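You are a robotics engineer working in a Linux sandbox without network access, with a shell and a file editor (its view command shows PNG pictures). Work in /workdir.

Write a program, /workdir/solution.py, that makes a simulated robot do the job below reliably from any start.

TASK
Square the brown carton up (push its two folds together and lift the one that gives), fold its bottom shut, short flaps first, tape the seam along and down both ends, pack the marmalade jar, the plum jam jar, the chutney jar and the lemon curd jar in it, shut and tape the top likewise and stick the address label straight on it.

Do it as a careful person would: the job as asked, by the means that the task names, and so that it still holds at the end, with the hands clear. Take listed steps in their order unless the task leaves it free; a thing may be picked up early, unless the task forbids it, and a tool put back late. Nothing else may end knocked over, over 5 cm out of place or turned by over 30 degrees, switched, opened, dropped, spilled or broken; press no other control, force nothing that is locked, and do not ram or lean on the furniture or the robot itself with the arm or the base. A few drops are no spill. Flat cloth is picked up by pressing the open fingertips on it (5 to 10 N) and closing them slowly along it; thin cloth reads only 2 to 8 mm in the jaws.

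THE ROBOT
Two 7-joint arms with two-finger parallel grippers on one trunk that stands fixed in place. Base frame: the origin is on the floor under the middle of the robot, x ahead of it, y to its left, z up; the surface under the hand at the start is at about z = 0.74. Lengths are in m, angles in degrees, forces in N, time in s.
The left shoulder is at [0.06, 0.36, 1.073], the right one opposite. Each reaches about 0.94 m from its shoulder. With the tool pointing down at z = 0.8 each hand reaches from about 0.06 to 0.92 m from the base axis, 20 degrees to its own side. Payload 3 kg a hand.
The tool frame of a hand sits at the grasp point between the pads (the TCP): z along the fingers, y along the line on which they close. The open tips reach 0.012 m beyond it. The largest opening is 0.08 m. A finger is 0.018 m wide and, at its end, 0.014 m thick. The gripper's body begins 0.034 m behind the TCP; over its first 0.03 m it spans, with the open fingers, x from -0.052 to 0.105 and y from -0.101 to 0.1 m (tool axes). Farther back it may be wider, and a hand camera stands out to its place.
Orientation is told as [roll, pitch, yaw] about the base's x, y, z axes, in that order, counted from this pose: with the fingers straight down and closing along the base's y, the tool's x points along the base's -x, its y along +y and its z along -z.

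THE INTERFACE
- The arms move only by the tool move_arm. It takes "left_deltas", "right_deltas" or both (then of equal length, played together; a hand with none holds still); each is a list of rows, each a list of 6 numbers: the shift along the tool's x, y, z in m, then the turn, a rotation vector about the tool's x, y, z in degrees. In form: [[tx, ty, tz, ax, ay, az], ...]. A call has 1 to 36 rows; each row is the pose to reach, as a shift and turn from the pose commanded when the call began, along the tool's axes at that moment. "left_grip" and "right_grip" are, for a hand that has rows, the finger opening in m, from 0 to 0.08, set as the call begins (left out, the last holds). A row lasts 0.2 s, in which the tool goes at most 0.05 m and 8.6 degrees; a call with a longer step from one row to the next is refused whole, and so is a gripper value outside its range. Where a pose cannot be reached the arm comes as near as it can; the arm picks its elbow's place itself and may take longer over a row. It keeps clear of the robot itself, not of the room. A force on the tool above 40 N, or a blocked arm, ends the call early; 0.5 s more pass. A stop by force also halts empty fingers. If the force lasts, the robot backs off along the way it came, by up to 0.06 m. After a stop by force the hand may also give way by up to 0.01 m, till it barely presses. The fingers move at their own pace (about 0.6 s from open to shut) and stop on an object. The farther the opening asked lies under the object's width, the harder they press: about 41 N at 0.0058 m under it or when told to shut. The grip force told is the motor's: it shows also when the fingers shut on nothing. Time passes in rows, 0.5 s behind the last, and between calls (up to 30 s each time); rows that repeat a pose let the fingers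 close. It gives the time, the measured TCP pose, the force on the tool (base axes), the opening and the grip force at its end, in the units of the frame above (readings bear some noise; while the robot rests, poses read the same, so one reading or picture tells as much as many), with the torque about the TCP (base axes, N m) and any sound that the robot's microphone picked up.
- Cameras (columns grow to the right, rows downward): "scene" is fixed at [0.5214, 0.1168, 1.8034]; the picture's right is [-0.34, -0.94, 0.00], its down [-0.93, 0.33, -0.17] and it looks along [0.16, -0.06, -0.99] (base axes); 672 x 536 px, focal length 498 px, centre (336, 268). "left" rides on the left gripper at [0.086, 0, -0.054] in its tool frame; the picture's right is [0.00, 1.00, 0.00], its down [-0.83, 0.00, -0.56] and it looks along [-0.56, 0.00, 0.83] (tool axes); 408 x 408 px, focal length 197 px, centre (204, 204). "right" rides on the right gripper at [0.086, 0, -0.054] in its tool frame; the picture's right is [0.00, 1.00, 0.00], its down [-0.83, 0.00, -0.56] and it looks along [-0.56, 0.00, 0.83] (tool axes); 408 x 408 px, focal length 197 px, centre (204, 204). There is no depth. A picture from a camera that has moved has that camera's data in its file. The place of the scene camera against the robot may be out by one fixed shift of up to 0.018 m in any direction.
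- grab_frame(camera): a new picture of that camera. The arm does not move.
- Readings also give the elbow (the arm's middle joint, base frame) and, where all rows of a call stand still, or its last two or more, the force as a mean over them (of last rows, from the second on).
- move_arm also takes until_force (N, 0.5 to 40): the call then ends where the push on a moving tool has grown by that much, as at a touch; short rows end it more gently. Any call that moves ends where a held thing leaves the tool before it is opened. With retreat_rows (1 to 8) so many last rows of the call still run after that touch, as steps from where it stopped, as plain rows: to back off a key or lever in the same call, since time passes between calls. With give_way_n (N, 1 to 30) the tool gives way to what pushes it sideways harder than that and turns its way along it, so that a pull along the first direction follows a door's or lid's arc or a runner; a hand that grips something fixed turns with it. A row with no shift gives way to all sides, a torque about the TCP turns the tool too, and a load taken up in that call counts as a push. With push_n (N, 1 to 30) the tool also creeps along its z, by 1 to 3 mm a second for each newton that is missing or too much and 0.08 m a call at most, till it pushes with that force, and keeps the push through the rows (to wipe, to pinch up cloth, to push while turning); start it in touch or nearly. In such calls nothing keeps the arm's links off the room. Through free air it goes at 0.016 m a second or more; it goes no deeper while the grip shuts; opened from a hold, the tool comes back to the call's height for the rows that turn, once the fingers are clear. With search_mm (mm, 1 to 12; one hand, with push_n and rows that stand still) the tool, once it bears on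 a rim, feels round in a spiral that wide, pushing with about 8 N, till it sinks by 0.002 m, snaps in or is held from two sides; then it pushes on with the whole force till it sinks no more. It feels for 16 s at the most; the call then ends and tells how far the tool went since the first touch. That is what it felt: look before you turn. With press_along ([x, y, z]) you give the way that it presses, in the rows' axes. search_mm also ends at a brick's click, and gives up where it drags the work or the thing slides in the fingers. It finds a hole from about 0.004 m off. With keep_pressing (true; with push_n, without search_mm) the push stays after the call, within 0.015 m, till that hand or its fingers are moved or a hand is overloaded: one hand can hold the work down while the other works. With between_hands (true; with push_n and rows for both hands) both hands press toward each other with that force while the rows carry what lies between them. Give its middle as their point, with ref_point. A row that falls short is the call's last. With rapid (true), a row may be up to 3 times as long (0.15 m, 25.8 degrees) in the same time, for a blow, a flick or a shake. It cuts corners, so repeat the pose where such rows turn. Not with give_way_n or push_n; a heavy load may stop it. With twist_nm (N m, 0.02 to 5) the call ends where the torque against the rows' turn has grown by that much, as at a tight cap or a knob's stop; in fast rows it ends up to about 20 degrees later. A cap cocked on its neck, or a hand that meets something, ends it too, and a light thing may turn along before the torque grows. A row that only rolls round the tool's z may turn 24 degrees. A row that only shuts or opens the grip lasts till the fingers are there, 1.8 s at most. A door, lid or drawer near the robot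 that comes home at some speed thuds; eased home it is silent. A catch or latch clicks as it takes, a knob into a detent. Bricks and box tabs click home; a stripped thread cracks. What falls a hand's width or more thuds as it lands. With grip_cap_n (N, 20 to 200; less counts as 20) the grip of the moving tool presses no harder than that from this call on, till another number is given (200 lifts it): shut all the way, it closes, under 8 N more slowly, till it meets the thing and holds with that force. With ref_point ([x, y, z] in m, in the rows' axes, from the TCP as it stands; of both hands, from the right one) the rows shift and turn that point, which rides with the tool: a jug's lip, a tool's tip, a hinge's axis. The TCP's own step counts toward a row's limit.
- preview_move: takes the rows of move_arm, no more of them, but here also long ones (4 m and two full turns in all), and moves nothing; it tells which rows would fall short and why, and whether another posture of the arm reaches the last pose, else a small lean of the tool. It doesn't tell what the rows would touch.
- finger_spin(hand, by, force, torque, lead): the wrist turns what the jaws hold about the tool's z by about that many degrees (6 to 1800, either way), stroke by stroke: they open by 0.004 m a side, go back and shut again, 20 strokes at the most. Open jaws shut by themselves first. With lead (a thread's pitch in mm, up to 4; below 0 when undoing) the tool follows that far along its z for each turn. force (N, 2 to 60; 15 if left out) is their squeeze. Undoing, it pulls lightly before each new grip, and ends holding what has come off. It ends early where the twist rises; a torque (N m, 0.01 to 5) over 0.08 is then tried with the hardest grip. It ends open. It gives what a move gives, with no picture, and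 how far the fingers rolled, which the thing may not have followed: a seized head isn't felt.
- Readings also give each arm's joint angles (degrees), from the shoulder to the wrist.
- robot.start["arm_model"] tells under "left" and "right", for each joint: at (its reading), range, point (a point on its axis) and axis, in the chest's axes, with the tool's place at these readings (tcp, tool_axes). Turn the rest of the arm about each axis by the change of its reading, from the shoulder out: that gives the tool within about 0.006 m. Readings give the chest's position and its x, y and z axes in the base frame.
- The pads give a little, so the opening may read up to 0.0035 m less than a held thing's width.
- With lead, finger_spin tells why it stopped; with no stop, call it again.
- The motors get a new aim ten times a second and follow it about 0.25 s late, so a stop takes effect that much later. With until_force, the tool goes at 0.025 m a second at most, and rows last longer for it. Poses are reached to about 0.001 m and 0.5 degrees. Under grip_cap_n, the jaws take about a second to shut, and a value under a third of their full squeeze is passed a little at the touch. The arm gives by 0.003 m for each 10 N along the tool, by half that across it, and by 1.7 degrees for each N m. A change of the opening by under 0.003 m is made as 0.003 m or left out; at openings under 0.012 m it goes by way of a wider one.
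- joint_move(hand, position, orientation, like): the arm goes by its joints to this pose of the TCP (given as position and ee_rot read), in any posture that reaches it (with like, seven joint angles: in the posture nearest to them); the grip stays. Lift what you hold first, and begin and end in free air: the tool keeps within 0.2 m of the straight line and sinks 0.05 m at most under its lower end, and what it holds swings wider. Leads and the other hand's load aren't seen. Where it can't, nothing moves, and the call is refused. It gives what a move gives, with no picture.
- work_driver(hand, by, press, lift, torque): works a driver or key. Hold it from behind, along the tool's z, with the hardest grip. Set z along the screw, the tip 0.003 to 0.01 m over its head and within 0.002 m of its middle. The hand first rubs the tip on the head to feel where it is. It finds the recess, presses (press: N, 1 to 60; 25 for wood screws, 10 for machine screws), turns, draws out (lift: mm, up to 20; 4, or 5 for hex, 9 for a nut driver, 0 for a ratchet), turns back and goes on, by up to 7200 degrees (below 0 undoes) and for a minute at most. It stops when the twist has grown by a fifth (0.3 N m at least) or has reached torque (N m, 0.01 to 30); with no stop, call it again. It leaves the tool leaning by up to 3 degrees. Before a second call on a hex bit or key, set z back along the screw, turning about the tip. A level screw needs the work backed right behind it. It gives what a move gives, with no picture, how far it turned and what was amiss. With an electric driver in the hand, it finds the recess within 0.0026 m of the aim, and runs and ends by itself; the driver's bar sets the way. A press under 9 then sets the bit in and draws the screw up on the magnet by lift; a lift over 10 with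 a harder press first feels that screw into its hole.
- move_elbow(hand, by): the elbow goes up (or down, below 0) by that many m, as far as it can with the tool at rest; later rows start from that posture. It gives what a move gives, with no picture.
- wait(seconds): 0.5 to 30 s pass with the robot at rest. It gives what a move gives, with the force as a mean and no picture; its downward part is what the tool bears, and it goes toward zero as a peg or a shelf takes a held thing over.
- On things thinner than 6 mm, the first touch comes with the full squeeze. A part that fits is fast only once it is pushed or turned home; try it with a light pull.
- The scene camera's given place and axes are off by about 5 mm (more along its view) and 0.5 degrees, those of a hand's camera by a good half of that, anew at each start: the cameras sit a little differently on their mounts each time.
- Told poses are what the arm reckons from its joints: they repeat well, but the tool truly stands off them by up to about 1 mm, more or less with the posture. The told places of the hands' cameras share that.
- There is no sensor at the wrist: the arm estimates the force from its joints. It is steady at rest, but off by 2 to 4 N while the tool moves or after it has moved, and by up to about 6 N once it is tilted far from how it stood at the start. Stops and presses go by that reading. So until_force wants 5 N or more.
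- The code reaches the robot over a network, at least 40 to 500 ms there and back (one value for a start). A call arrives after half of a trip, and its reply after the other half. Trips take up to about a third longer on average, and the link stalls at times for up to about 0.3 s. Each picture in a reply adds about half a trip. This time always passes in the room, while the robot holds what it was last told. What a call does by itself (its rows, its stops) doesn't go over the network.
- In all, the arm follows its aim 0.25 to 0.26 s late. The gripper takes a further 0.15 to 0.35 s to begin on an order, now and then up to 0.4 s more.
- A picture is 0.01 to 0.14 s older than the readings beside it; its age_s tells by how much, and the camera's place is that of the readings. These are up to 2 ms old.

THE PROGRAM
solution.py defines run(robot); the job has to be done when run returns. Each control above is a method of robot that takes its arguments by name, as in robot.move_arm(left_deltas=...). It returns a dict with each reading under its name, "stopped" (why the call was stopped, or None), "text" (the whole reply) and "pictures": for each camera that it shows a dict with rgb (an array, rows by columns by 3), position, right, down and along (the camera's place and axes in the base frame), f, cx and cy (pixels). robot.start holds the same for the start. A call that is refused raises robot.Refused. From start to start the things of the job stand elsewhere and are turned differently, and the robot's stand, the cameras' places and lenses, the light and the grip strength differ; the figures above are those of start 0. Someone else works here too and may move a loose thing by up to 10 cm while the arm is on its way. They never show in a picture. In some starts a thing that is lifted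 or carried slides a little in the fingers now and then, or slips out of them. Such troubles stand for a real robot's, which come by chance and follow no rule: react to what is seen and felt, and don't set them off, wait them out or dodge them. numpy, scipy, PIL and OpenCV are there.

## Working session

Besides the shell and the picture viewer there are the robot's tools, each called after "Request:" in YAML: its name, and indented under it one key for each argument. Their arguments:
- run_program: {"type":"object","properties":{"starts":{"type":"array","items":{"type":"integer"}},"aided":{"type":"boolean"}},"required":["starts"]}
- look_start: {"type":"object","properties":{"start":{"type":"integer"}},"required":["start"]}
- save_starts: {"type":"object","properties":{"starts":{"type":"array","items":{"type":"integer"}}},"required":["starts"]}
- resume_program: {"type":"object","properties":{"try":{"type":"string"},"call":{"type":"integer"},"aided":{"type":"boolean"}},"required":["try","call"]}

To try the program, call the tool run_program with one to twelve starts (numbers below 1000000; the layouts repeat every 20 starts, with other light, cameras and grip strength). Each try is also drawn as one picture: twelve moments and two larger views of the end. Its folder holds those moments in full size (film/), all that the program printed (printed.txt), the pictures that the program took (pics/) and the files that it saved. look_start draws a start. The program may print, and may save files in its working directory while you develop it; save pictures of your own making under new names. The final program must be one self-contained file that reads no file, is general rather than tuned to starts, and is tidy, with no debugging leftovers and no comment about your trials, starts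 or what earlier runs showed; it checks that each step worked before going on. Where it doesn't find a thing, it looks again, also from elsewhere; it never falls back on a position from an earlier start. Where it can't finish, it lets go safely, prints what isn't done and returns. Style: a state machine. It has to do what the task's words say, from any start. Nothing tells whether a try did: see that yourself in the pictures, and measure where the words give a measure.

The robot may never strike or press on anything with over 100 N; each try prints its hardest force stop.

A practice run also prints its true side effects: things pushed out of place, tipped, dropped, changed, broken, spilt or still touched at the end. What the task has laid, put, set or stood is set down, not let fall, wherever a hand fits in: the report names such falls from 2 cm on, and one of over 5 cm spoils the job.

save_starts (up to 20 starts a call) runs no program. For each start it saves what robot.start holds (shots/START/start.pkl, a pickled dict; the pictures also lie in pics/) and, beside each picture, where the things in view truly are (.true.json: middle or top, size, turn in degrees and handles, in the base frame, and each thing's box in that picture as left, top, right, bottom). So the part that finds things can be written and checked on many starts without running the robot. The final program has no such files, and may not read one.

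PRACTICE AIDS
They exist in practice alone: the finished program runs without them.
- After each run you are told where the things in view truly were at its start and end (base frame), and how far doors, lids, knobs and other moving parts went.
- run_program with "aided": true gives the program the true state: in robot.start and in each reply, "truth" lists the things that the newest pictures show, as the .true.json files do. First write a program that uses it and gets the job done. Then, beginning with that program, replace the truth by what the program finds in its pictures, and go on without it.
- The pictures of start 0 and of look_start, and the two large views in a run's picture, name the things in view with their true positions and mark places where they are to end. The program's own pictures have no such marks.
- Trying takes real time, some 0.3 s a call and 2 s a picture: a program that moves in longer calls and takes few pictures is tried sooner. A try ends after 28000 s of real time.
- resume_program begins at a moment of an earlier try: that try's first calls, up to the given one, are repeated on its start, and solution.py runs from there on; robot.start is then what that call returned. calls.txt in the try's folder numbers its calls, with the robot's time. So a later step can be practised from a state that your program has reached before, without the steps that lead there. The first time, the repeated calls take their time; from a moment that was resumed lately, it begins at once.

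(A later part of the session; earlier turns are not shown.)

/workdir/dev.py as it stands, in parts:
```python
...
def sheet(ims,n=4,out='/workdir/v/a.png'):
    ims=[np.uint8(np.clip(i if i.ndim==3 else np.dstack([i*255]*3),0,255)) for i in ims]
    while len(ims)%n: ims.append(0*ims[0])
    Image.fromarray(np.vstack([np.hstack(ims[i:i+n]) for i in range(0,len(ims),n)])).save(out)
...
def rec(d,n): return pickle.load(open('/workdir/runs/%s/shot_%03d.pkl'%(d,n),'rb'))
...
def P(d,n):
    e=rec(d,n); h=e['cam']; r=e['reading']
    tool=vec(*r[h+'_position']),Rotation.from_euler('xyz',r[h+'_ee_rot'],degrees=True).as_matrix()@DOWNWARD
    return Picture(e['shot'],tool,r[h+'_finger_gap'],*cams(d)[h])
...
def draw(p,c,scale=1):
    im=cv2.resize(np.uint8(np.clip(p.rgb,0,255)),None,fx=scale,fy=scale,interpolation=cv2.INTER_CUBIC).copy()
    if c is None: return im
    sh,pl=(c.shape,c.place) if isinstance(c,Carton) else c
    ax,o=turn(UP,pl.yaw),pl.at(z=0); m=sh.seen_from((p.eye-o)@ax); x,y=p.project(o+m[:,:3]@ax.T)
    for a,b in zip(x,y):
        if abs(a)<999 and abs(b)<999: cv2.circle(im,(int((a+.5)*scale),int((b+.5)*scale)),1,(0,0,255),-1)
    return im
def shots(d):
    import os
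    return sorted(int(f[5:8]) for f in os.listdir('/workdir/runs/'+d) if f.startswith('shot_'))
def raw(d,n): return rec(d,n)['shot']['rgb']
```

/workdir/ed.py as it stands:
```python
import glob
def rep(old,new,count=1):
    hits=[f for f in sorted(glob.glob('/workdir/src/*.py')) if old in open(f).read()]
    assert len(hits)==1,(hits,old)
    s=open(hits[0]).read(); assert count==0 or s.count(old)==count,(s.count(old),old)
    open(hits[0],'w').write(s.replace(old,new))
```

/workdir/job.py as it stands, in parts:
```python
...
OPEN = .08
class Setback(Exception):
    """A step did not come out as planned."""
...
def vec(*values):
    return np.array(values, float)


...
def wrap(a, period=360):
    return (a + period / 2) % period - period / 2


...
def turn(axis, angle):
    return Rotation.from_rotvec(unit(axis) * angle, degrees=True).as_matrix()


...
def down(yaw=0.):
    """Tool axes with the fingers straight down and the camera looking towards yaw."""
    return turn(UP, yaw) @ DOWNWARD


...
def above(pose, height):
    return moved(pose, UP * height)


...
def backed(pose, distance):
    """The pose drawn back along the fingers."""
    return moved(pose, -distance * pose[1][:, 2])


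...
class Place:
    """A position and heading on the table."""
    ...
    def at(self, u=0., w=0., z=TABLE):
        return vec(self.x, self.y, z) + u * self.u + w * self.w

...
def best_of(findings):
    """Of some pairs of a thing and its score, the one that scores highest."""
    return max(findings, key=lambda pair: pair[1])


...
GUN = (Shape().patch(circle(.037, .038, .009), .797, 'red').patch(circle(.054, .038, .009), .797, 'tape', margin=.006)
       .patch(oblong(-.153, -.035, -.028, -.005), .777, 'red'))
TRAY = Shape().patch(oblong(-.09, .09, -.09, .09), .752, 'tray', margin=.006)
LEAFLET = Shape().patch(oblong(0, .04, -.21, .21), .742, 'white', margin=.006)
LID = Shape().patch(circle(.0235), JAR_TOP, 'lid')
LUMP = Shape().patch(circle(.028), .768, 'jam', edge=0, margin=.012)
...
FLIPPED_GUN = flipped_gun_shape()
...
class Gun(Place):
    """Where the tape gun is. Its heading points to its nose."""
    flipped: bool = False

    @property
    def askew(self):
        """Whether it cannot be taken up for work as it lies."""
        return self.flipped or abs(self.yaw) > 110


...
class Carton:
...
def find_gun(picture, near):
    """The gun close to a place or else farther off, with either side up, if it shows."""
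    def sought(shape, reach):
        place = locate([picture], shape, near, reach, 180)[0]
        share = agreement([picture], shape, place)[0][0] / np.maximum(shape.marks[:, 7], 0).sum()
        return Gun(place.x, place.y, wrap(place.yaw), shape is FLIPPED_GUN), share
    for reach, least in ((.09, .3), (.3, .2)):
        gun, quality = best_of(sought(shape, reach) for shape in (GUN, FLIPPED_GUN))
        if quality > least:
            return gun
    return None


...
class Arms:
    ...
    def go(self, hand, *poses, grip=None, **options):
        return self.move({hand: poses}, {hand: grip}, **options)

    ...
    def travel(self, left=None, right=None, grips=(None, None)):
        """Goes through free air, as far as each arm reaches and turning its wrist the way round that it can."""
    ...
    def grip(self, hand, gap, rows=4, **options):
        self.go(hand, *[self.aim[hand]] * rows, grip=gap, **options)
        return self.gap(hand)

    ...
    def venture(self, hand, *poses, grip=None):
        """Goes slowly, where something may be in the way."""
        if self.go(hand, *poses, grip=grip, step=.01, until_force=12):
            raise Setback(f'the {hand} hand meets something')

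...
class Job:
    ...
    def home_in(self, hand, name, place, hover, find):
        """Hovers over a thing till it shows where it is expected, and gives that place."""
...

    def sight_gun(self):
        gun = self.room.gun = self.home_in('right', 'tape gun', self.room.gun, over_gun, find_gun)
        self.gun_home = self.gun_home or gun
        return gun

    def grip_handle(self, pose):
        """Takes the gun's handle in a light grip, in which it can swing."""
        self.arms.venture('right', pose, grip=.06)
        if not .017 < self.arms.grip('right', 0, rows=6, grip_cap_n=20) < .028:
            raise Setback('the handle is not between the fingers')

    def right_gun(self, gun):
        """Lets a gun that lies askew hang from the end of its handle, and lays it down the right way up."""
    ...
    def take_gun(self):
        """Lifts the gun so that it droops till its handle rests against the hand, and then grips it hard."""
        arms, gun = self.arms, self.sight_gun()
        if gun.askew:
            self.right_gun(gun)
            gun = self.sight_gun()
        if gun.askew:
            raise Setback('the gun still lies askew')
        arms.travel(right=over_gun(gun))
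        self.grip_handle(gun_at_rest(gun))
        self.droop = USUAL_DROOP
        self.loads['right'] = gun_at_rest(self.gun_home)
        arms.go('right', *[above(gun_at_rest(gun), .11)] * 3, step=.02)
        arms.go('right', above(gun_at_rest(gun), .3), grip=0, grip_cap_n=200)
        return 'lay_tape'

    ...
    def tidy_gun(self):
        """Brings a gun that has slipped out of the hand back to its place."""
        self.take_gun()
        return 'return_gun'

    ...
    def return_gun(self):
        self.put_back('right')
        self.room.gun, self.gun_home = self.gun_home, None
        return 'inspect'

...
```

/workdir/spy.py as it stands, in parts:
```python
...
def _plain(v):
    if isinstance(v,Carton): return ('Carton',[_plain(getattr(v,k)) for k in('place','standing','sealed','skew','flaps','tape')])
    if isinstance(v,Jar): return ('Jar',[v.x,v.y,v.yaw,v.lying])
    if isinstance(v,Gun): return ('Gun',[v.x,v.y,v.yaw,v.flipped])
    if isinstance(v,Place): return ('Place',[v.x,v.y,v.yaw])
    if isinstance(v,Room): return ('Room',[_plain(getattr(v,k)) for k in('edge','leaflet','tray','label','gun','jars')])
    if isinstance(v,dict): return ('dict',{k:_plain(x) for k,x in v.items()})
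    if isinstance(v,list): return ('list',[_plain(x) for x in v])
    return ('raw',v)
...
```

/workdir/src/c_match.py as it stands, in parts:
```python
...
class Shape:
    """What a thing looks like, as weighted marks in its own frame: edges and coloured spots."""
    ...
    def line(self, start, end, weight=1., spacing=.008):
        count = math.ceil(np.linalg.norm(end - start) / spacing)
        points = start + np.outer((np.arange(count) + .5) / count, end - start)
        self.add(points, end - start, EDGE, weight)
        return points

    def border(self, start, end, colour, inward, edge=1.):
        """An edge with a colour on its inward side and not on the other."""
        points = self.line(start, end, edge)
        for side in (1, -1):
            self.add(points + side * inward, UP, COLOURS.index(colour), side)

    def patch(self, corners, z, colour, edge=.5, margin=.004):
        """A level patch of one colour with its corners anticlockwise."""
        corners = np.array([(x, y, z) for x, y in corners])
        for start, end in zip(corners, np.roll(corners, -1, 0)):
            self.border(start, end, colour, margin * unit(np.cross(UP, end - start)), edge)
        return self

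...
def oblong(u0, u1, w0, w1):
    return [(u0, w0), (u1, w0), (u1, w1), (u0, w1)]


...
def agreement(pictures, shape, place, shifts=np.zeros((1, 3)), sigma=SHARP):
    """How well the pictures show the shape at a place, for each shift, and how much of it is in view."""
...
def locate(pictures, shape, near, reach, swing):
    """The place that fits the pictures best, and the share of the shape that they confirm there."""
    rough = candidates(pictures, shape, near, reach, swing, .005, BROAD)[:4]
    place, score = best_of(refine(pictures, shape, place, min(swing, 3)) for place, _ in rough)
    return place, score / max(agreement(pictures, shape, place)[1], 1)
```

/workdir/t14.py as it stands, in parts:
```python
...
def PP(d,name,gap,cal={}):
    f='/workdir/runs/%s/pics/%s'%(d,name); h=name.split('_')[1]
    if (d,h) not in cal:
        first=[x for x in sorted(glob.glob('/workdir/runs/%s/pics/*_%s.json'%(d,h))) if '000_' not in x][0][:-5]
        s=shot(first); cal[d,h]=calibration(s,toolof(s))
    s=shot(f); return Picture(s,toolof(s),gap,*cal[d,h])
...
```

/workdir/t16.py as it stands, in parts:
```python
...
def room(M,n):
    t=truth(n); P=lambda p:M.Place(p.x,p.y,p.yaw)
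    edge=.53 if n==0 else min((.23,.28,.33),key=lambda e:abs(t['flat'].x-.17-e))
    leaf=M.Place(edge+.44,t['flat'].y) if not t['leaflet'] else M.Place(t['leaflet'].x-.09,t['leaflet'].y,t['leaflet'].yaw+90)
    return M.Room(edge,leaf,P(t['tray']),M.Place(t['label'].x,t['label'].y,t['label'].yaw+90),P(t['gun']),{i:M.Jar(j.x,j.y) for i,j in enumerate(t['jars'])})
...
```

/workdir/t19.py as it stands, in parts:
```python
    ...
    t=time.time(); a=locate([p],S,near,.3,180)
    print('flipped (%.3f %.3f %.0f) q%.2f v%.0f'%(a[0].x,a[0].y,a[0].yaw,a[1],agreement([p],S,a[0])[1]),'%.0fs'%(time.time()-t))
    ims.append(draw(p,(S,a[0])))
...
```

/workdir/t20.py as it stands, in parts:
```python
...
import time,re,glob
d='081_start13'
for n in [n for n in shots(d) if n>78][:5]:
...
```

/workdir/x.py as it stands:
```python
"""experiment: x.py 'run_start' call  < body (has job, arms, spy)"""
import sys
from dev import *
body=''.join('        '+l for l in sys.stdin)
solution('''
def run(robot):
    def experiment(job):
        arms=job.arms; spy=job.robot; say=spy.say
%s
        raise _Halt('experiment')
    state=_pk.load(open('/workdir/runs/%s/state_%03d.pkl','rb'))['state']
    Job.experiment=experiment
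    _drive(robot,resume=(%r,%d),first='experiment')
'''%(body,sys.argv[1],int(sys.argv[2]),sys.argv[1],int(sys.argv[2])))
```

```bash
cd /workdir && python3 - <<'E'
from dev import *
d='081_start11'; ns=shots(d)[-6:-2]; print(ns,[rec(d,n)['tag'] for n in ns])
sheet([raw(d,n) for n in ns[:2]],2)
E
grep -v "locate" runs/081_start11/trace.txt | sed 's/np.float64//g' | grep -A8 "STOP stopped in row 2 (right hand): the force on the tool p" | cut -c1-140 | head -12
```

```text
[148, 150, 160, 162] ['recover', 'recover', 'tidy_gun', 'tidy_gun']
   114 t366.6 m R [0.597, -0.645, 1.039] F[0.3, -1.1, -3.4] g0.0219 q[14, 4, -42, 128, 15, 24, -20] STOP stopped in row 2 (right hand): the 
SETUP FAILED stopped in row 2 (right hand): the force on the tool passed its limit at 40 N (the readings are from after the stop); the comma
== recover call 114 t367
   115 t368.1 m R [0.597, -0.645, 1.039] F[1.1, -0.7, -1.0] g0.0340 q[13, 4, -41, 128, 15, 24, -20] 
   116 t369.5 m R [0.584, -0.64, 1.066] F[2.8, -1.4, -1.1] g0.0340 q[14, -2, -42, 130, 6, 27, -13] 
   117 t370.5 m R [0.584, -0.64, 1.086] F[0.7, -1.3, -0.6] g0.0340 q[13, -4, -42, 128, 3, 30, -11] 
   118 t372.4 m L [0.38, 0.2, 1.2] F[-1.8, -1.9, -0.5] g0.0799 q[14, -37, 9, 134, 6, 83, 21] 
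   119 t373.9 m L [0.38, 0.2, 1.23] F[-1.0, 0.8, -1.4] g0.0799 q[14, -36, 9, 129, 5, 87, 21] 
   120 t374.9 m L [0.38, 0.2, 1.25] F[-0.4, -0.2, -0.4] g0.0799 q[14, -36, 9, 126, 5, 90, 21] 
```

View /workdir/v/a.png

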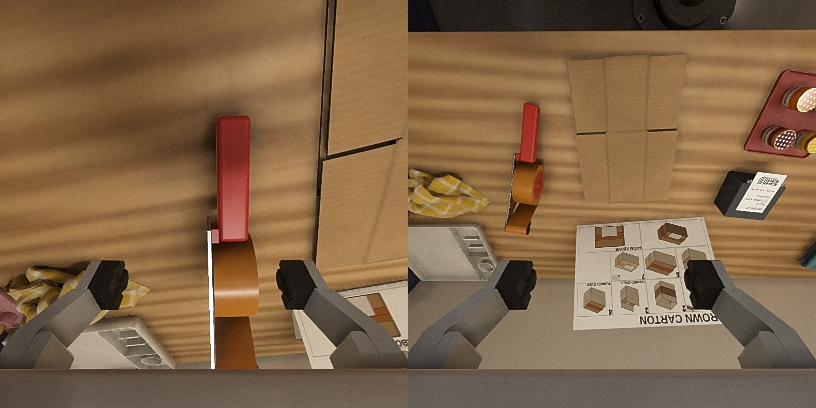

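```bash
cd /workdir && grep -n "def patch" -A22 src/c_match.py | head -40; cat > t21.py <<'E'
from dev import *
from t14 import PP
E=(Shape().patch(oblong(-.153,-.045,-.011,.011),.773,'red').patch(oblong(.005,.07,-.02,.028),.848,'tape',margin=.006)
   .line(vec(-.041,-.025,.81),vec(.065,-.025,.82)))
E2=Shape().patch(oblong(-.153,-.045,-.011,.011),.773,'red').patch(oblong(.005,.07,-.02,.028),.848,'tape',margin=.006)
def sh(p,S,near):
    a=locate([p],S,near,.09,180)[0]; return a,agreement([p],S,a)[0][0]/np.maximum(S.marks[:,7],0).sum()
cases=[('edge',P('081_start11',n),Place(.5,-.53)) for n in (148,150,160,162)]
cases+=[('up',P('078_start226',64),Place(.44,-.53)),('up',P('078_start220',64),Place(.72,-.52)),('up',P('081_start13',81),Place(.54,-.38))]
cases+=[('flip',P('080_start318',n),Place(.47,-.6)) for n in (125,127)]+[('flip',P('081_start13',n),Place(.54,-.46)) for n in (21,23,65)]
ims=[]
for k,p,near in cases:
    r=[sh(p,S,near) for S in (GUN,FLIPPED_GUN,E,E2)]
    print(k,*['%.2f'%s for a,s in r],'(%.3f %.3f %.0f)'%(r[3][0].x,r[3][0].y,r[3][0].yaw))
    if k=='edge': ims.append(draw(p,(E2,r[3][0])))
sheet(ims[:2],2)
E
python3 t21.py
```

```text
30:    def patch(self, corners, z, colour, edge=.5, margin=.004):
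31-        """A level patch of one colour with its corners anticlockwise."""
32-        corners = np.array([(x, y, z) for x, y in corners])
33-        for start, end in zip(corners, np.roll(corners, -1, 0)):
34-            self.border(start, end, colour, margin * unit(np.cross(UP, end - start)), edge)
35-        return self
36-
37-    def panel(self, corner, along, across):
38-        """A sheet of card that shows its rim and hides what is behind it."""
39-        first = len(self.marks)
40-        for start, run in ((corner, along), (corner + across, along), (corner, across), (corner + along, across)):
41-            self.line(start, start + run)
42-        into = np.linalg.inv([along, across, unit(np.cross(along, across))])
43-        self.panels.append((corner, into, slice(first, len(self.marks))))
44-
45-    def seen_from(self, eye):
46-        """The marks that no panel hides. A panel seen edge-on shows one line only, so its rim counts for less."""
47-        marks, shown = self.marks.copy(), np.ones(len(self.marks), bool)
48-        for corner, into, rim in self.panels:
49-            start, end = (marks[:, :3] - corner) @ into, (eye - corner) @ into
50-            marks[rim, 7] *= np.interp(abs(end[2]), [.01, .04], [.4, 1])
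51-            share = start[:, 2] / (start[:, 2] - end[2] + 1e-12)
52-            hit = (start + share[:, None] * (end - start))[:, :2]Traceback (most recent call last):
  File "/workdir/t21.py", line 13, in <module>
    r=[sh(p,S,near) for S in (GUN,FLIPPED_GUN,E,E2)]
       ~~^^^^^^^^^^
  File "/workdir/t21.py", line 7, in sh
    a=locate([p],S,near,.09,180)[0]; return a,agreement([p],S,a)[0][0]/np.maximum(S.marks[:,7],0).sum()
      ~~~~~~^^^^^^^^^^^^^^^^^^^^
  File "/workdir/job.py", line 400, in locate
    rough = candidates(pictures, shape, near, reach, swing, .005, BROAD)[:4]
            ~~~~~~~~~~^^^^^^^^^^^^^^^^^^^^^^^^^^^^^^^^^^^^^^^^^^^^^^^^^^
  File "/workdir/job.py", line 383, in candidates
    pitch = math.degrees(1.5 * cell / np.linalg.norm(shape.marks[:, :2], axis=1).max())
                                                     ^^^^^^^^^^^
AttributeError: 'numpy.ndarray' object has no attribute 'marks'
```

```bash
cd /workdir && python3 - <<'E'
t=open('t21.py').read()
a=t.index('E=(Shape()'); b=t.index('E2=')
t=t[:a]+"E=Shape().patch(oblong(-.153,-.045,-.011,.011),.773,'red').patch(oblong(.005,.07,-.02,.028),.848,'tape',margin=.006).patch(oblong(.1,.14,-.02,.028),.785,'tape',margin=.006)\n"+t[b:]
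open('t21.py','w').write(t)
E
python3 t21.py
```

```text
edge 0.15 0.12 0.33 0.35 (0.513 -0.539 -10)
edge 0.19 0.12 0.21 0.26 (0.506 -0.533 -14)
edge 0.15 0.10 0.32 0.36 (0.513 -0.539 -11)
edge 0.18 0.12 0.21 0.26 (0.504 -0.531 -14)
up 0.58 0.21 0.33 0.40 (0.443 -0.556 8)
up 0.55 0.20 0.32 0.40 (0.723 -0.544 3)
up 0.42 0.16 0.24 0.27 (0.526 -0.382 -25)
flip 0.19 0.35 0.23 0.24 (0.489 -0.610 -161)
flip 0.16 0.34 0.22 0.31 (0.477 -0.619 -163)
flip 0.19 0.52 0.27 0.37 (0.544 -0.452 67)
flip 0.14 0.26 0.23 0.32 (0.542 -0.435 71)
flip 0.16 0.37 0.24 0.33 (0.523 -0.478 135)
```

View /workdir/v/a.png

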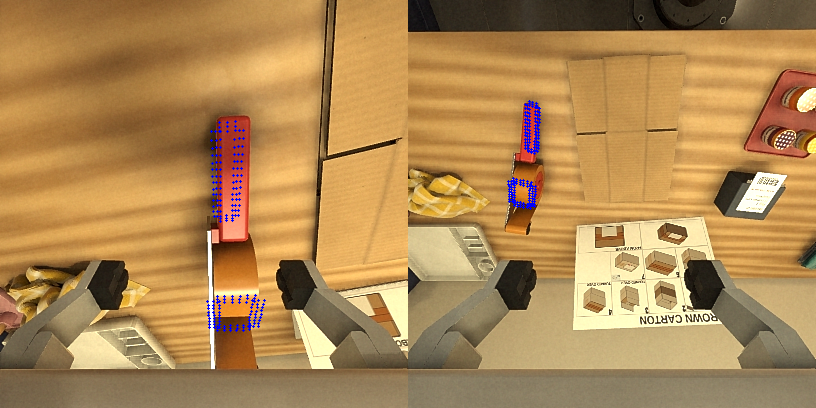

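```bash
cd /workdir && python3 - <<'E'
from ed import rep
rep("""       .patch(oblong(-.153, -.035, -.028, -.005), .777, 'red'))
""","""       .patch(oblong(-.153, -.035, -.028, -.005), .777, 'red'))
GUN_ON_EDGE = (Shape().patch(oblong(-.153, -.04, -.014, .014), .773, 'red')
               .patch(oblong(.005, .07, -.02, .028), .848, 'tape', margin=.006))
""")
rep("""    flipped: bool = False

    @property
    def askew(self):""","""    flipped: bool = False
    on_edge: bool = False

    @property
    def askew(self):""")
rep("return self.flipped or abs(self.yaw) > 110","return self.flipped or self.on_edge or abs(self.yaw) > 110")
rep('''"""The gun close to a place or else farther off, with either side up, if it shows."""''','''"""The gun close to a place or else farther off, however it has fallen, if it shows."""''')
rep("shape is FLIPPED_GUN), share","shape is FLIPPED_GUN, shape is GUN_ON_EDGE), share")
rep("""    for reach, least in ((.09, .3), (.3, .2)):
        gun, quality = best_of(sought(shape, reach) for shape in (GUN, FLIPPED_GUN))""",
"""    for shapes, reach, least in (([GUN, FLIPPED_GUN], .09, .3), ([GUN, FLIPPED_GUN], .3, .23), ([GUN_ON_EDGE], .3, .23)):
        gun, quality = best_of(sought(shape, reach) for shape in shapes)""")
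rep("""    def sight_gun(self):
        gun = self.room.gun = self.home_in('right', 'tape gun', self.room.gun, over_gun, find_gun)
        self.gun_home = self.gun_home or gun
        return gun
""",'''    def ready_gun(self):
        """Finds the gun and sets it to rights if it has fallen. Gives where it lies."""
        for _ in range(3):
            gun = self.room.gun = self.home_in('right', 'tape gun', self.room.gun, over_gun, find_gun)
            self.gun_home = self.gun_home or gun
            if gun.on_edge:
                self.topple_gun(gun)
            elif gun.askew:
                self.right_gun(gun)
            else:
                return gun
        raise Setback('the gun still lies askew')

    def topple_gun(self, gun):
        """Pushes against the roll of a gun that stands on its edge, so that it comes to lie on its side plate."""
        start, end = ((gun.at(.038, w, .84), down(wrap(gun.yaw, 180))) for w in (.06, -.04))
        self.arms.travel(right=above(start, .12), grips=(None, 0))
        self.arms.venture('right', start, end)
        self.arms.go('right', above(end, .14))
''')
rep("""        arms, gun = self.arms, self.sight_gun()
        if gun.askew:
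            self.right_gun(gun)
            gun = self.sight_gun()
        if gun.askew:
            raise Setback('the gun still lies askew')
""","""        arms, gun = self.arms, self.ready_gun()
""")
t=open('spy.py').read()
t=t.replace("v.yaw,v.flipped])","v.yaw,v.flipped,v.on_edge])"); open('spy.py','w').write(t)
E
python3 t21.py | head -0; python3 - <<'E'
from dev import *
for n in (148,150,160,162): print(find_gun(P('081_start11',n),Place(.45,-.53)))
E
ls runs/081_start11/state_* | tr '\n' ' ' | sed 's/runs.081_start11.//g'; grep "^==" runs/081_start11/trace.txt | tail -9
```

```text
Gun(x=np.float64(0.5074), y=np.float64(-0.537), yaw=np.float64(-12.234695564457837), flipped=False, on_edge=True)
Gun(x=np.float64(0.506), y=np.float64(-0.534), yaw=np.float64(-12.56241062422012), flipped=False, on_edge=True)
Gun(x=np.float64(0.5054), y=np.float64(-0.5364), yaw=np.float64(-12.234695564457837), flipped=False, on_edge=True)
Gun(x=np.float64(0.506), y=np.float64(-0.5344), yaw=np.float64(-12.78088733072829), flipped=False, on_edge=True)
state_000.pkl state_018.pkl state_040.pkl state_060.pkl state_082.pkl state_114.pkl state_122.pkl state_126.pkl state_134.pkl state_138.pkl state_150.pkl state_158.pkl state_162.pkl state_170.pkl state_174.pkl == tidy_gun call 122 t378
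== recover call 126 t395
== tidy_gun call 134 t419
== recover call 138 t436
== recover call 150 t476
== tidy_gun call 158 t499
== recover call 162 t515
== tidy_gun call 170 t535
== recover call 174 t551Exception ignored on flushing sys.stdout:
BrokenPipeError: [Errno 32] Broken pipe
```

```bash
cd /workdir && python3 x.py 081_start11 122 <<'E'
job.tidy_gun(); job.return_gun()
E
```

```text
(no output)
```

Request:
resume_program:
  try: "081_start11"
  call: 122
  aided: true

```text
start 11: the program ran to its end; ended at 1404 s after 396 calls; force stops 1, the hardest at 40 N; side effects: none; picture: runs/085_start11/film.png
truly, at the start (base frame, m): marmalade jar middle [0.348, 0.088, 0.771], turned -19.0 degrees; brown carton inside top [0.378, -0.33, 0.818], turned 2.0 degrees; plum jam jar middle [0.429, 0.078, 0.771], turned -10.0 degrees; chutney jar middle [0.359, 0.169, 0.771], turned -1.0 degrees; lemon curd jar middle [0.44, 0.159, 0.771], turned 8.0 degrees; address label middle [0.563, 0.066, 0.815], turned -97.0 degrees; brown carton back bottom flap middle [0.529, -0.368, 0.751], turned to 0.0 degrees (shut 90.0, open 0.0); brown carton back wall middle [0.526, -0.28, 0.751], turned to 178.0 degrees (shut 90.0, open 0.0); brown carton back top flap middle [0.522, -0.191, 0.751], turned to 0.0 degrees (shut 90.0, open 0.0); brown carton front bottom flap middle [0.38, -0.374, 0.742], turned to 0.0 degrees (shut 90.0, open 0.0); label feeder middle [0.588, 0.062, 0.777], turned -97.0 degrees; red tape gun middle [0.451, -0.537, 0.769], turned -14.0 degrees; brown carton left bottom flap middle [0.349, -0.372, 0.748], turned to 0.0 degrees (shut 90.0, open 0.0); brown carton left wall middle [0.346, -0.287, 0.748], turned to 2.0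 degrees (shut 90.0, open 0.0); carton leaflet middle [0.807, -0.223, 0.873], turned -85.0 degrees; brown carton front top flap middle [0.373, -0.197, 0.742], turned to 0.0 degrees (shut 90.0, open 0.0)
truly, at the end (base frame, m): brown carton middle [0.542, -0.262, 0.792], turned -126.0 degrees; address label middle [0.504, -0.235, 0.845], turned 144.0 degrees; red tape gun middle [0.456, -0.536, 0.769], turned -12.0 degrees; red tray middle [0.394, 0.123, 0.746], turned -7.0 degrees; label feeder middle [0.588, 0.062, 0.777], turned -97.0 degrees; brown carton right top flap middle [0.438, -0.273, 0.839], turned to 90.0 degrees (shut 90.0, open 0.0); brown carton right wall middle [0.416, -0.304, 0.792], turned to 88.9 degrees (shut 90.0, open 0.0); brown carton front top flap middle [0.511, -0.24, 0.843], turned to 90.3 degrees (shut 90.0, open 0.0); brown carton left top flap middle [0.52, -0.163, 0.839], turned to 90.0 degrees (shut 90.0, open 0.0); brown carton left wall middle [0.542, -0.132, 0.792], turned to 88.9 degrees (shut 90.0, open 0.0); brown carton back top flap middle [0.447, -0.196, 0.843], turned to 90.3 degrees (shut 90.0, open 0.0); brown carton back wall middle [0.417, -0.174, 0.792], turned to 91.1 degrees (shut 90.0, open 0.0)
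truly, parts that move: brown carton back bottom flap turns from 90 (shut) to 0 (open) degrees: 0 at the start, -12.4 to 90.5 on the way, 90 at the end; brown carton back wall turns from 90 (shut) to 0 (open) degrees: 178 at the start, 76.7 to 178 on the way, 91.1 at the end; brown carton back top flap turns from 90 (shut) to 0 (open) degrees: 0 at the start, -129.5 to 90.3 on the way, 90.3 at the end; brown carton front bottom flap turns from 90 (shut) to 0 (open) degrees: 0 at the start, -0.4 to 90.5 on the way, 90 at the end; brown carton left bottom flap turns from 90 (shut) to 0 (open) degrees: 0 at the start, 0 to 162.2 on the way, 89.7 at the end; brown carton left wall turns from 90 (shut) to 0 (open) degrees: 2 at the start, 2 to 103.3 on the way, 88.9 at the end; brown carton front top flap turns from 90 (shut) to 0 (open) degrees: 0 at the start, -131.6 to 90.3 on the way, 90.3 at the end; brown carton left top flap turns from 90 (shut) to 0 (open) degrees: 0 at the start, -133.3 to 118.7 on the way, 90 at the end
experiment: the gun still lies askew
The carton is packed, taped and labelled.
survey survey experiment recover shove square stand fold_short fold_long hold_down take_gun lay_tape turn_round hold_down lay_tape return_gun shove tumble stand spread_long spread_short pack pack pack pack fold_short shut_top take_gun lay_tape turn_round hold_down lay_tape return_gun take_label stick_label
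```

```bash
cd /workdir && cp job_079.py solution.py; grep -v "locate" runs/085_start11/trace.txt | sed 's/np.float64//g; s/ q\[.*\]//' | cut -c1-150 | sed -n 1,34p; grep -A60 "== take_gun" runs/085_start11/trace.txt | grep find_gun | head -3 | sed 's/np.float64//g'
```

```text
== tidy_gun call 122 t378
   123 t380.5 m R [0.397, -0.541, 0.91] F[1.6, 0.5, -0.2] g0.0794 
  . find_gun Gun(x=(0.507), y=(-0.5366000000000001), yaw=(-12.000779467491725), flipped=False, on_edge=True) 19.0s
   125 t402.1 m R [0.506, -0.537, 1.0] F[-0.2, 1.0, -3.8] g0.0794 
  . find_gun Gun(x=(0.5288), y=(-0.5396000000000001), yaw=(-12.219256173999895), flipped=False, on_edge=True) 19.0s
   127 t422.6 m R [0.527, -0.54, 1.0] F[0.1, -0.5, -0.5] g0.0794 
  . find_gun Gun(x=(0.5224000000000001), y=(-0.5386000000000001), yaw=(-12.54697123376215), flipped=False, on_edge=True) 18.6s
   129 t443.2 m R [0.571, -0.489, 0.96] F[0.4, -0.3, -0.9] g0.0545 
   130 t452.7 m R [0.549, -0.586, 0.84] F[1.5, 1.4, 1.4] g0.0000 
   131 t455.4 m R [0.55, -0.586, 0.98] F[0.3, -1.4, -1.7] g0.0000 
   132 t457.1 m R [0.522, -0.539, 1.0] F[0.5, 0.6, -2.4] g0.0799 
  . find_gun Gun(x=(0.5044000000000001), y=(-0.6132000000000001), yaw=(-26.529480450285405), flipped=False, on_edge=True) 18.8s
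   134 t477.3 m R [0.503, -0.614, 1.0] F[-0.2, 0.2, -1.2] g0.0799 
  . find_gun Gun(x=(0.5108), y=(-0.6152000000000001), yaw=(-26.20176539052315), flipped=False, on_edge=True) 17.4s
   136 t496.7 m R [0.571, -0.578, 0.96] F[0.6, -0.2, -0.5] g0.0551 
   137 t506.2 m R [0.526, -0.668, 0.84] F[1.9, 0.2, 0.9] g0.0000 
   138 t508.1 m R [0.527, -0.668, 0.98] F[1.0, -0.4, -1.2] g0.0000 
   139 t509.2 m R [0.51, -0.615, 0.999] F[1.5, -1.7, -2.4] g0.0799 
  . find_gun Gun(x=(0.46780000000000005), y=(-0.6822000000000001), yaw=(-32.75606658576842), flipped=False, on_edge=True) 18.1s
   141 t528.8 m R [0.466, -0.682, 1.0] F[0.2, 0.5, -0.6] g0.0799 
  . find_gun Gun(x=(0.47820000000000007), y=(-0.6874000000000001), yaw=(-32.42835152600617), flipped=False, on_edge=True) 17.5s
   143 t548.3 m R [0.542, -0.657, 0.959] F[1.4, -2.7, -1.8] g0.0548 
   144 t557.8 m R [0.488, -0.741, 0.839] F[-0.9, -1.5, -1.7] g0.0000 
   145 t559.9 m R [0.488, -0.741, 0.98] F[0.6, -1.3, -2.3] g0.0000 
  SETBACK the gun still lies askew
  SETBACK the gun still lies askew
== recover call 145 t560
   146 t561.4 m R [0.488, -0.741, 0.98] F[0.6, -1.2, -2.9] g0.0119 
   147 t562.7 m R [0.488, -0.742, 1.009] F[0.3, 1.3, -1.1] g0.0119 
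   148 t564.1 m R [0.488, -0.741, 1.059] F[-0.4, -0.8, -0.9] g0.0119 
   149 t565.2 m L [0.449, 0.151, 1.1] F[-0.6, -0.1, -0.9] g0.0799 
   150 t566.7 m L [0.449, 0.15, 1.13] F[-0.6, 0.5, -0.8] g0.0799 
   151 t567.6 m L [0.449, 0.15, 1.15] F[-0.6, 1.2, -1.4] g0.0799 
   152 t569.6 m L [0.45, 0.15, 1.1] F[-0.6, -1.2, 0.3] g0.0799 
  . find_gun Gun(x=(0.44380000000000003), y=(-0.7734000000000001), yaw=(-179.05013553463567), flipped=False, on_edge=False) 1.1s
  . find_gun Gun(x=(0.3728), y=(-0.7630000000000001), yaw=(-46.711802071496265), flipped=False, on_edge=False) 1.3s
  . find_gun Gun(x=(0.37120000000000003), y=(-0.7614000000000001), yaw=(-46.711802071496265), flipped=False, on_edge=False) 1.3s
```

```bash
cd /workdir && python3 - <<'E'
from ed import rep
rep('''        """Pushes against the roll of a gun that stands on its edge, so that it comes to lie on its side plate."""
        start, end = ((gun.at(.038, w, .84), down(wrap(gun.yaw, 180))) for w in (.06, -.04))
        self.arms.travel(right=above(start, .12), grips=(None, 0))
        self.arms.venture('right', start, end)
        self.arms.go('right', above(end, .14))
''','''        """Tilts a gun that stands on its edge by its handle, so that it comes to lie on its side plate."""
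        arms, upright = self.arms, (gun.at(-.1, z=.763), down(wrap(gun.yaw, 180)))
        tilted = gun.at(-.1, -.015, .8), turn(gun.u, 42) @ upright[1]
        arms.travel(right=above(upright, .15))
        self.grip_handle(upright)
        arms.go('right', above(upright, .015), tilted, twist=5)
        arms.grip('right', OPEN)
        arms.go('right', backed(tilted, .06), above(upright, .2))
''')
rep("if not .017 < self.arms.grip('right', 0, rows=6, grip_cap_n=20) < .028:","if not .017 < self.arms.grip('right', 0, rows=6, grip_cap_n=20) < .034:")
E
python3 x.py 081_start11 122 <<'E'
try: job.tidy_gun(); job.return_gun()
except (Setback,spy.Refused) as e: print(e)
E
```

```text
(no output)
```

Request:
resume_program:
  try: "081_start11"
  call: 122
  aided: true

```text
start 11: the program ran to its end; ended at 446 s after 9 calls; force stops 0; side effects: parcel gun is still touched; picture: runs/086_start11/film.png
truly, at the start (base frame, m): marmalade jar middle [0.348, 0.088, 0.771], turned -19.0 degrees; brown carton inside top [0.378, -0.33, 0.818], turned 2.0 degrees; plum jam jar middle [0.429, 0.078, 0.771], turned -10.0 degrees; chutney jar middle [0.359, 0.169, 0.771], turned -1.0 degrees; lemon curd jar middle [0.44, 0.159, 0.771], turned 8.0 degrees; address label middle [0.563, 0.066, 0.815], turned -97.0 degrees; brown carton back bottom flap middle [0.529, -0.368, 0.751], turned to 0.0 degrees (shut 90.0, open 0.0); brown carton back wall middle [0.526, -0.28, 0.751], turned to 178.0 degrees (shut 90.0, open 0.0); brown carton back top flap middle [0.522, -0.191, 0.751], turned to 0.0 degrees (shut 90.0, open 0.0); brown carton front bottom flap middle [0.38, -0.374, 0.742], turned to 0.0 degrees (shut 90.0, open 0.0); label feeder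 middle [0.588, 0.062, 0.777], turned -97.0 degrees; red tape gun middle [0.451, -0.537, 0.769], turned -14.0 degrees; brown carton left bottom flap middle [0.349, -0.372, 0.748], turned to 0.0 degrees (shut 90.0, open 0.0); brown carton left wall middle [0.346, -0.287, 0.748], turned to 2.0 degrees (shut 90.0, open 0.0); carton leaflet middle [0.807, -0.223, 0.873], turned -85.0 degrees; brown carton front top flap middle [0.373, -0.197, 0.742], turned to 0.0 degrees (shut 90.0, open 0.0)
truly, at the end (base frame, m): marmalade jar middle [0.348, 0.088, 0.771], turned -19.0 degrees; brown carton inside top [0.378, -0.33, 0.819], turned 2.0 degrees; plum jam jar middle [0.429, 0.078, 0.771], turned -10.0 degrees; chutney jar middle [0.359, 0.169, 0.771], turned -1.0 degrees; lemon curd jar middle [0.44, 0.159, 0.771], turned 8.0 degrees; address label middle [0.563, 0.066, 0.815], turned -97.0 degrees; red tape gun middle [0.506, -0.532, 0.789], turned -11.0 degrees; brown carton front bottom flap middle [0.38, -0.374, 0.742], turned to 0.1 degrees (shut 90.0, open 0.0); brown carton left bottom flap middle [0.349, -0.372, 0.748], turned to -0.0 degrees (shut 90.0, open 0.0); brown carton back bottom flap middle [0.529, -0.368, 0.751], turned to 0.5 degrees (shut 90.0, open 0.0); brown carton right bottom flap middle [0.559, -0.363, 0.744], turned to -0.1 degrees (shut 90.0, open 0.0); brown carton left wall middle [0.346, -0.287, 0.748], turned to 2.0 degrees (shut 90.0, open 0.0); brown carton back wall middle [0.526, -0.28, 0.751], turned to 178.0 degrees (shut 90.0, open 0.0); brown carton front top flap middle [0.373, -0.197, 0.742], turned to 0.0 degrees (shut 90.0, open 0.0); brown carton left top flap middle [0.343, -0.202, 0.748], turned to -0.0 degrees (shut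 90.0, open 0.0); brown carton back top flap middle [0.522, -0.191, 0.751], turned to 0.0 degrees (shut 90.0, open 0.0)
truly, parts that move: brown carton back bottom flap turns from 90 (shut) to 0 (open) degrees: 0 at the start, 0 to 0.5 on the way, 0.5 at the end; brown carton back wall turns from 90 (shut) to 0 (open) degrees: 178 at the start, 178 to 178 on the way, 178 at the end; brown carton back top flap turns from 90 (shut) to 0 (open) degrees: 0 at the start, 0 to 0 on the way, 0 at the end; brown carton front bottom flap turns from 90 (shut) to 0 (open) degrees: 0 at the start, 0 to 0.1 on the way, 0.1 at the end; brown carton left bottom flap turns from 90 (shut) to 0 (open) degrees: 0 at the start, 0 to 0 on the way, -0 at the end; brown carton left wall turns from 90 (shut) to 0 (open) degrees: 2 at the start, 2 to 2 on the way, 2 at the end; brown carton front top flap turns from 90 (shut) to 0 (open) degrees: 0 at the start, 0 to 0 on the way, 0 at the end; brown carton left top flap turns from 90 (shut) to 0 (open) degrees: -0 at the start, -0 to -0 on the way, -0 at the end
the handle is not between the fingers
halted at experiment call 131
survey survey experiment
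```

```bash
cd /workdir && cp job_079.py solution.py; grep -v "locate" runs/086_start11/trace.txt | sed 's/np.float64//g; s/ q\[.*\]//' | cut -c1-150 | sed -n 1,30p
```

```text
== tidy_gun call 122 t378
   123 t380.5 m R [0.397, -0.541, 0.91] F[1.6, 0.5, -0.2] g0.0794 
  . find_gun Gun(x=(0.5074000000000001), y=(-0.5366000000000001), yaw=(-12.000779467491725), flipped=False, on_edge=True) 16.7s
   125 t399.9 m R [0.507, -0.537, 1.0] F[-0.9, 0.6, 0.2] g0.0794 
  . find_gun Gun(x=(0.5284000000000001), y=(-0.54), yaw=(-12.219256173999895), flipped=False, on_edge=True) 16.4s
   127 t417.8 m R [0.528, -0.541, 1.0] F[1.0, -1.2, -1.5] g0.0794 
  . find_gun Gun(x=(0.5174000000000001), y=(-0.537), yaw=(-12.219256173999895), flipped=False, on_edge=True) 16.6s
   129 t436.2 m R [0.419, -0.516, 0.913] F[1.6, -1.1, -1.1] g0.0794 
   130 t443.0 m R [0.418, -0.515, 0.763] F[-0.5, -0.7, -0.9] g0.0605 
   131 t446.3 m R [0.418, -0.515, 0.763] F[0.0, -0.5, -0.5] g0.0343 
  SETBACK the handle is not between the fingers
  SETBACK the handle is not between the fingers
```

```bash
cd /workdir && python3 - <<'E'
from ed import rep
rep("grip_cap_n=20) < .034:","grip_cap_n=20) < .04:")
rep("oblong(-.153, -.04, -.014, .014), .773","oblong(-.153, -.04, -.017, .017), .773")
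E
python3 x.py 081_start11 122 <<'E'
try: job.tidy_gun(); job.return_gun()
except (Setback,spy.Refused) as e: print(e)
E
```

```text
(no output)
```

Request:
resume_program:
  try: "081_start11"
  call: 122
  aided: true

```text
start 11: the program ran to its end; ended at 493 s after 28 calls; force stops 0; side effects: none; picture: runs/087_start11/film.png
truly, at the start (base frame, m): marmalade jar middle [0.348, 0.088, 0.771], turned -19.0 degrees; brown carton inside top [0.378, -0.33, 0.818], turned 2.0 degrees; plum jam jar middle [0.429, 0.078, 0.771], turned -10.0 degrees; chutney jar middle [0.359, 0.169, 0.771], turned -1.0 degrees; lemon curd jar middle [0.44, 0.159, 0.771], turned 8.0 degrees; address label middle [0.563, 0.066, 0.815], turned -97.0 degrees; brown carton back bottom flap middle [0.529, -0.368, 0.751], turned to 0.0 degrees (shut 90.0, open 0.0); brown carton back wall middle [0.526, -0.28, 0.751], turned to 178.0 degrees (shut 90.0, open 0.0); brown carton back top flap middle [0.522, -0.191, 0.751], turned to 0.0 degrees (shut 90.0, open 0.0); brown carton front bottom flap middle [0.38, -0.374, 0.742], turned to 0.0 degrees (shut 90.0, open 0.0); label feeder middle [0.588, 0.062, 0.777], turned -97.0 degrees; red tape gun middle [0.451, -0.537, 0.769], turned -14.0 degrees; brown carton left bottom flap middle [0.349, -0.372, 0.748], turned to 0.0 degrees (shut 90.0, open 0.0); brown carton left wall middle [0.346, -0.287, 0.748], turned to 2.0 degrees (shut 90.0, open 0.0); carton leaflet middle [0.807, -0.223, 0.873], turned -85.0 degrees; brown carton front top flap middle [0.373, -0.197, 0.742], turned to 0.0 degrees (shut 90.0, open 0.0)
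truly, at the end (base frame, m): marmalade jar middle [0.348, 0.088, 0.771], turned -19.0 degrees; brown carton inside top [0.378, -0.33, 0.819], turned 2.0 degrees; plum jam jar middle [0.429, 0.078, 0.771], turned -10.0 degrees; chutney jar middle [0.359, 0.169, 0.771], turned -1.0 degrees; lemon curd jar middle [0.44, 0.159, 0.771], turned 8.0 degrees; address label middle [0.563, 0.066, 0.815], turned -97.0 degrees; red tape gun middle [0.454, -0.537, 0.769], turned -13.0 degrees; red tray middle [0.394, 0.123, 0.746], turned -7.0 degrees; label feeder middle [0.588, 0.062, 0.777], turned -97.0 degrees; brown carton back bottom flap middle [0.529, -0.368, 0.751], turned to 0.5 degrees (shut 90.0, open 0.0); brown carton front bottom flap middle [0.38, -0.374, 0.742], turned to 0.1 degrees (shut 90.0, open 0.0); brown carton left bottom flap middle [0.349, -0.372, 0.748], turned to -0.0 degrees (shut 90.0, open 0.0); brown carton back wall middle [0.526, -0.28, 0.751], turned to 178.0 degrees (shut 90.0, open 0.0); yellow tea towel middle [0.588, -0.837, 0.768], its own corners [[0.585, -0.88, 0.741], [0.556, -0.958, 0.741], [0.638, -0.842, 0.741], [0.634, -0.703, 0.741]], 19% lying open
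truly, parts that move: brown carton back bottom flap turns from 90 (shut) to 0 (open) degrees: 0 at the start, 0 to 0.5 on the way, 0.5 at the end; brown carton back wall turns from 90 (shut) to 0 (open) degrees: 178 at the start, 178 to 178 on the way, 178 at the end; brown carton back top flap turns from 90 (shut) to 0 (open) degrees: 0 at the start, 0 to 0 on the way, 0 at the end; brown carton front bottom flap turns from 90 (shut) to 0 (open) degrees: 0 at the start, 0 to 0.1 on the way, 0.1 at the end; brown carton left bottom flap turns from 90 (shut) to 0 (open) degrees: 0 at the start, 0 to 0 on the way, -0 at the end; brown carton left wall turns from 90 (shut) to 0 (open) degrees: 2 at the start, 2 to 2 on the way, 2 at the end; brown carton front top flap turns from 90 (shut) to 0 (open) degrees: 0 at the start, 0 to 0 on the way, 0 at the end; brown carton left top flap turns from 90 (shut) to 0 (open) degrees: -0 at the start, -0 to -0 on the way, -0 at the end
halted at experiment call 150
survey survey experiment
```

```bash
cd /workdir && cp job_079.py solution.py; grep -v "locate" runs/087_start11/trace.txt | sed 's/np.float64//g; s/ q\[.*\]//' | cut -c1-150 | sed -n 1,24p
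```

```text
== tidy_gun call 122 t378
   123 t380.5 m R [0.397, -0.541, 0.909] F[1.6, 0.6, -0.3] g0.0794 
  . find_gun Gun(x=(0.5072), y=(-0.5334), yaw=(-11.457054286680801), flipped=False, on_edge=True) 16.9s
   125 t400.0 m R [0.506, -0.534, 1.0] F[-0.7, -1.0, 0.6] g0.0794 
  . find_gun Gun(x=(0.5328), y=(-0.541), yaw=(-12.329645600468439), flipped=False, on_edge=True) 17.2s
   127 t418.6 m R [0.532, -0.541, 1.0] F[0.5, -1.4, 0.0] g0.0794 
  . find_gun Gun(x=(0.54), y=(-0.542), yaw=(-12.002423857798078), flipped=False, on_edge=True) 16.6s
   129 t437.9 m R [0.442, -0.521, 0.914] F[-0.1, -3.1, -2.6] g0.0794 
   130 t444.7 m R [0.442, -0.52, 0.766] F[-0.1, -0.6, 4.2] g0.0605 
   131 t448.2 m R [0.442, -0.52, 0.765] F[0.1, -0.8, 3.7] g0.0340 
   132 t450.9 m R [0.439, -0.536, 0.8] F[-0.6, 1.0, -5.2] g0.0340 
   133 t453.2 m R [0.438, -0.535, 0.8] F[-0.2, 2.7, -2.5] g0.0799 
   134 t455.8 m R [0.441, -0.522, 0.963] F[1.9, -1.5, -0.5] g0.0799 
   135 t457.3 m R [0.54, -0.542, 1.0] F[-2.2, -1.1, -1.3] g0.0799 
  . find_gun Gun(x=(0.48660000000000003), y=(-0.5920000000000001), yaw=(-33.96863946942301), flipped=False, on_edge=False) 1.2s
   137 t460.3 m R [0.437, -0.578, 0.909] F[1.6, 0.4, -1.1] g0.0799 
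  . find_gun Gun(x=(0.48560000000000003), y=(-0.5914), yaw=(-34.7260951801687), flipped=False, on_edge=False) 1.6s
   139 t463.4 m R [0.436, -0.578, 0.909] F[1.9, 0.1, -0.6] g0.0799 
   140 t469.7 m R [0.436, -0.576, 0.769] F[0.5, -1.2, 0.8] g0.0599 
   141 t473.8 m R [0.436, -0.577, 0.769] F[0.7, -1.7, 0.6] g0.0219 
   142 t476.2 m R [0.435, -0.577, 0.88] F[0.3, -0.8, -6.4] g0.0219 
   143 t478.5 m R [0.436, -0.578, 1.069] F[0.6, -0.5, -5.5] g0.0219 
== return_gun call 143 t478
   144 t480.0 m R [0.397, -0.542, 1.038] F[0.9, -2.9, -6.0] g0.0219 
```

```bash
cd /workdir && grep -n "def border" -A8 src/c_match.py; cat > t22.py <<'E'
from dev import *
pics=[P('087_start11',n) for n in (124,126,128)]+[P('081_start11',n) for n in (150,162)]
def roll(s,z=.848,a=.005,b=.07):
    return s.border(vec(a,-.02,z),vec(b,-.02,z),'tape',vec(0,.006,0),.5).border(vec(b,.028,z),vec(a,.028,z),'tape',vec(0,-.006,0),.5)
V={'now':GUN_ON_EDGE}
for z in (.773,.785): 
    s=Shape().patch(oblong(-.153,-.04,-.017,.017),z,'red'); roll(s) if False else None
    s.border(vec(.015,-.02,.85),vec(.06,-.02,.85),'tape',vec(0,.006,0),.5); s.border(vec(.06,.028,.85),vec(.015,.028,.85),'tape',vec(0,-.006,0),.5); V['sides%.3f'%z]=s
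    V['patch%.3f'%z]=Shape().patch(oblong(-.153,-.035,-.017,.017),z,'red').patch(oblong(-.016,.092,-.024,.024),.81,'tape',margin=.006)
for k,S in V.items():
    o=[]
    for p in pics:
        a=locate([p],S,Place(.5,-.53),.09,180)[0]; o.append('(%.3f %.3f %.0f %.2f)'%(a.x,a.y,a.yaw,agreement([p],S,a)[0][0]/np.maximum(S.marks[:,7],0).sum()))
    print(k,*o)
E
python3 t22.py
```

```text
24:    def border(self, start, end, colour, inward, edge=1.):
25-        """An edge with a colour on its inward side and not on the other."""
26-        points = self.line(start, end, edge)
27-        for side in (1, -1):
28-            self.add(points + side * inward, UP, COLOURS.index(colour), side)
29-
30-    def patch(self, corners, z, colour, edge=.5, margin=.004):
31-        """A level patch of one colour with its corners anticlockwise."""
32-        corners = np.array([(x, y, z) for x, y in corners])
now (0.507 -0.533 -11 0.39) (0.533 -0.541 -12 0.52) (0.540 -0.542 -12 0.46) (0.506 -0.536 -13 0.34) (0.506 -0.535 -12 0.33)
sides0.773 (0.505 -0.533 -11 0.48) (0.520 -0.538 -12 0.67) (0.540 -0.542 -12 0.54) (0.503 -0.545 -18 0.41) (0.506 -0.536 -13 0.40)
patch0.773 (0.487 -0.527 -10 0.38) (0.516 -0.535 -11 0.52) (0.504 -0.533 -11 0.45) (0.505 -0.541 -16 0.39) (0.505 -0.541 -16 0.38)
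sides0.785 (0.505 -0.533 -11 0.45) (0.521 -0.538 -12 0.66) (0.543 -0.542 -12 0.51) (0.504 -0.533 -14 0.44) (0.505 -0.533 -14 0.44)
patch0.785 (0.486 -0.527 -9 0.38) (0.517 -0.535 -11 0.50) (0.505 -0.532 -11 0.44) (0.503 -0.539 -17 0.40) (0.502 -0.538 -17 0.40)
```

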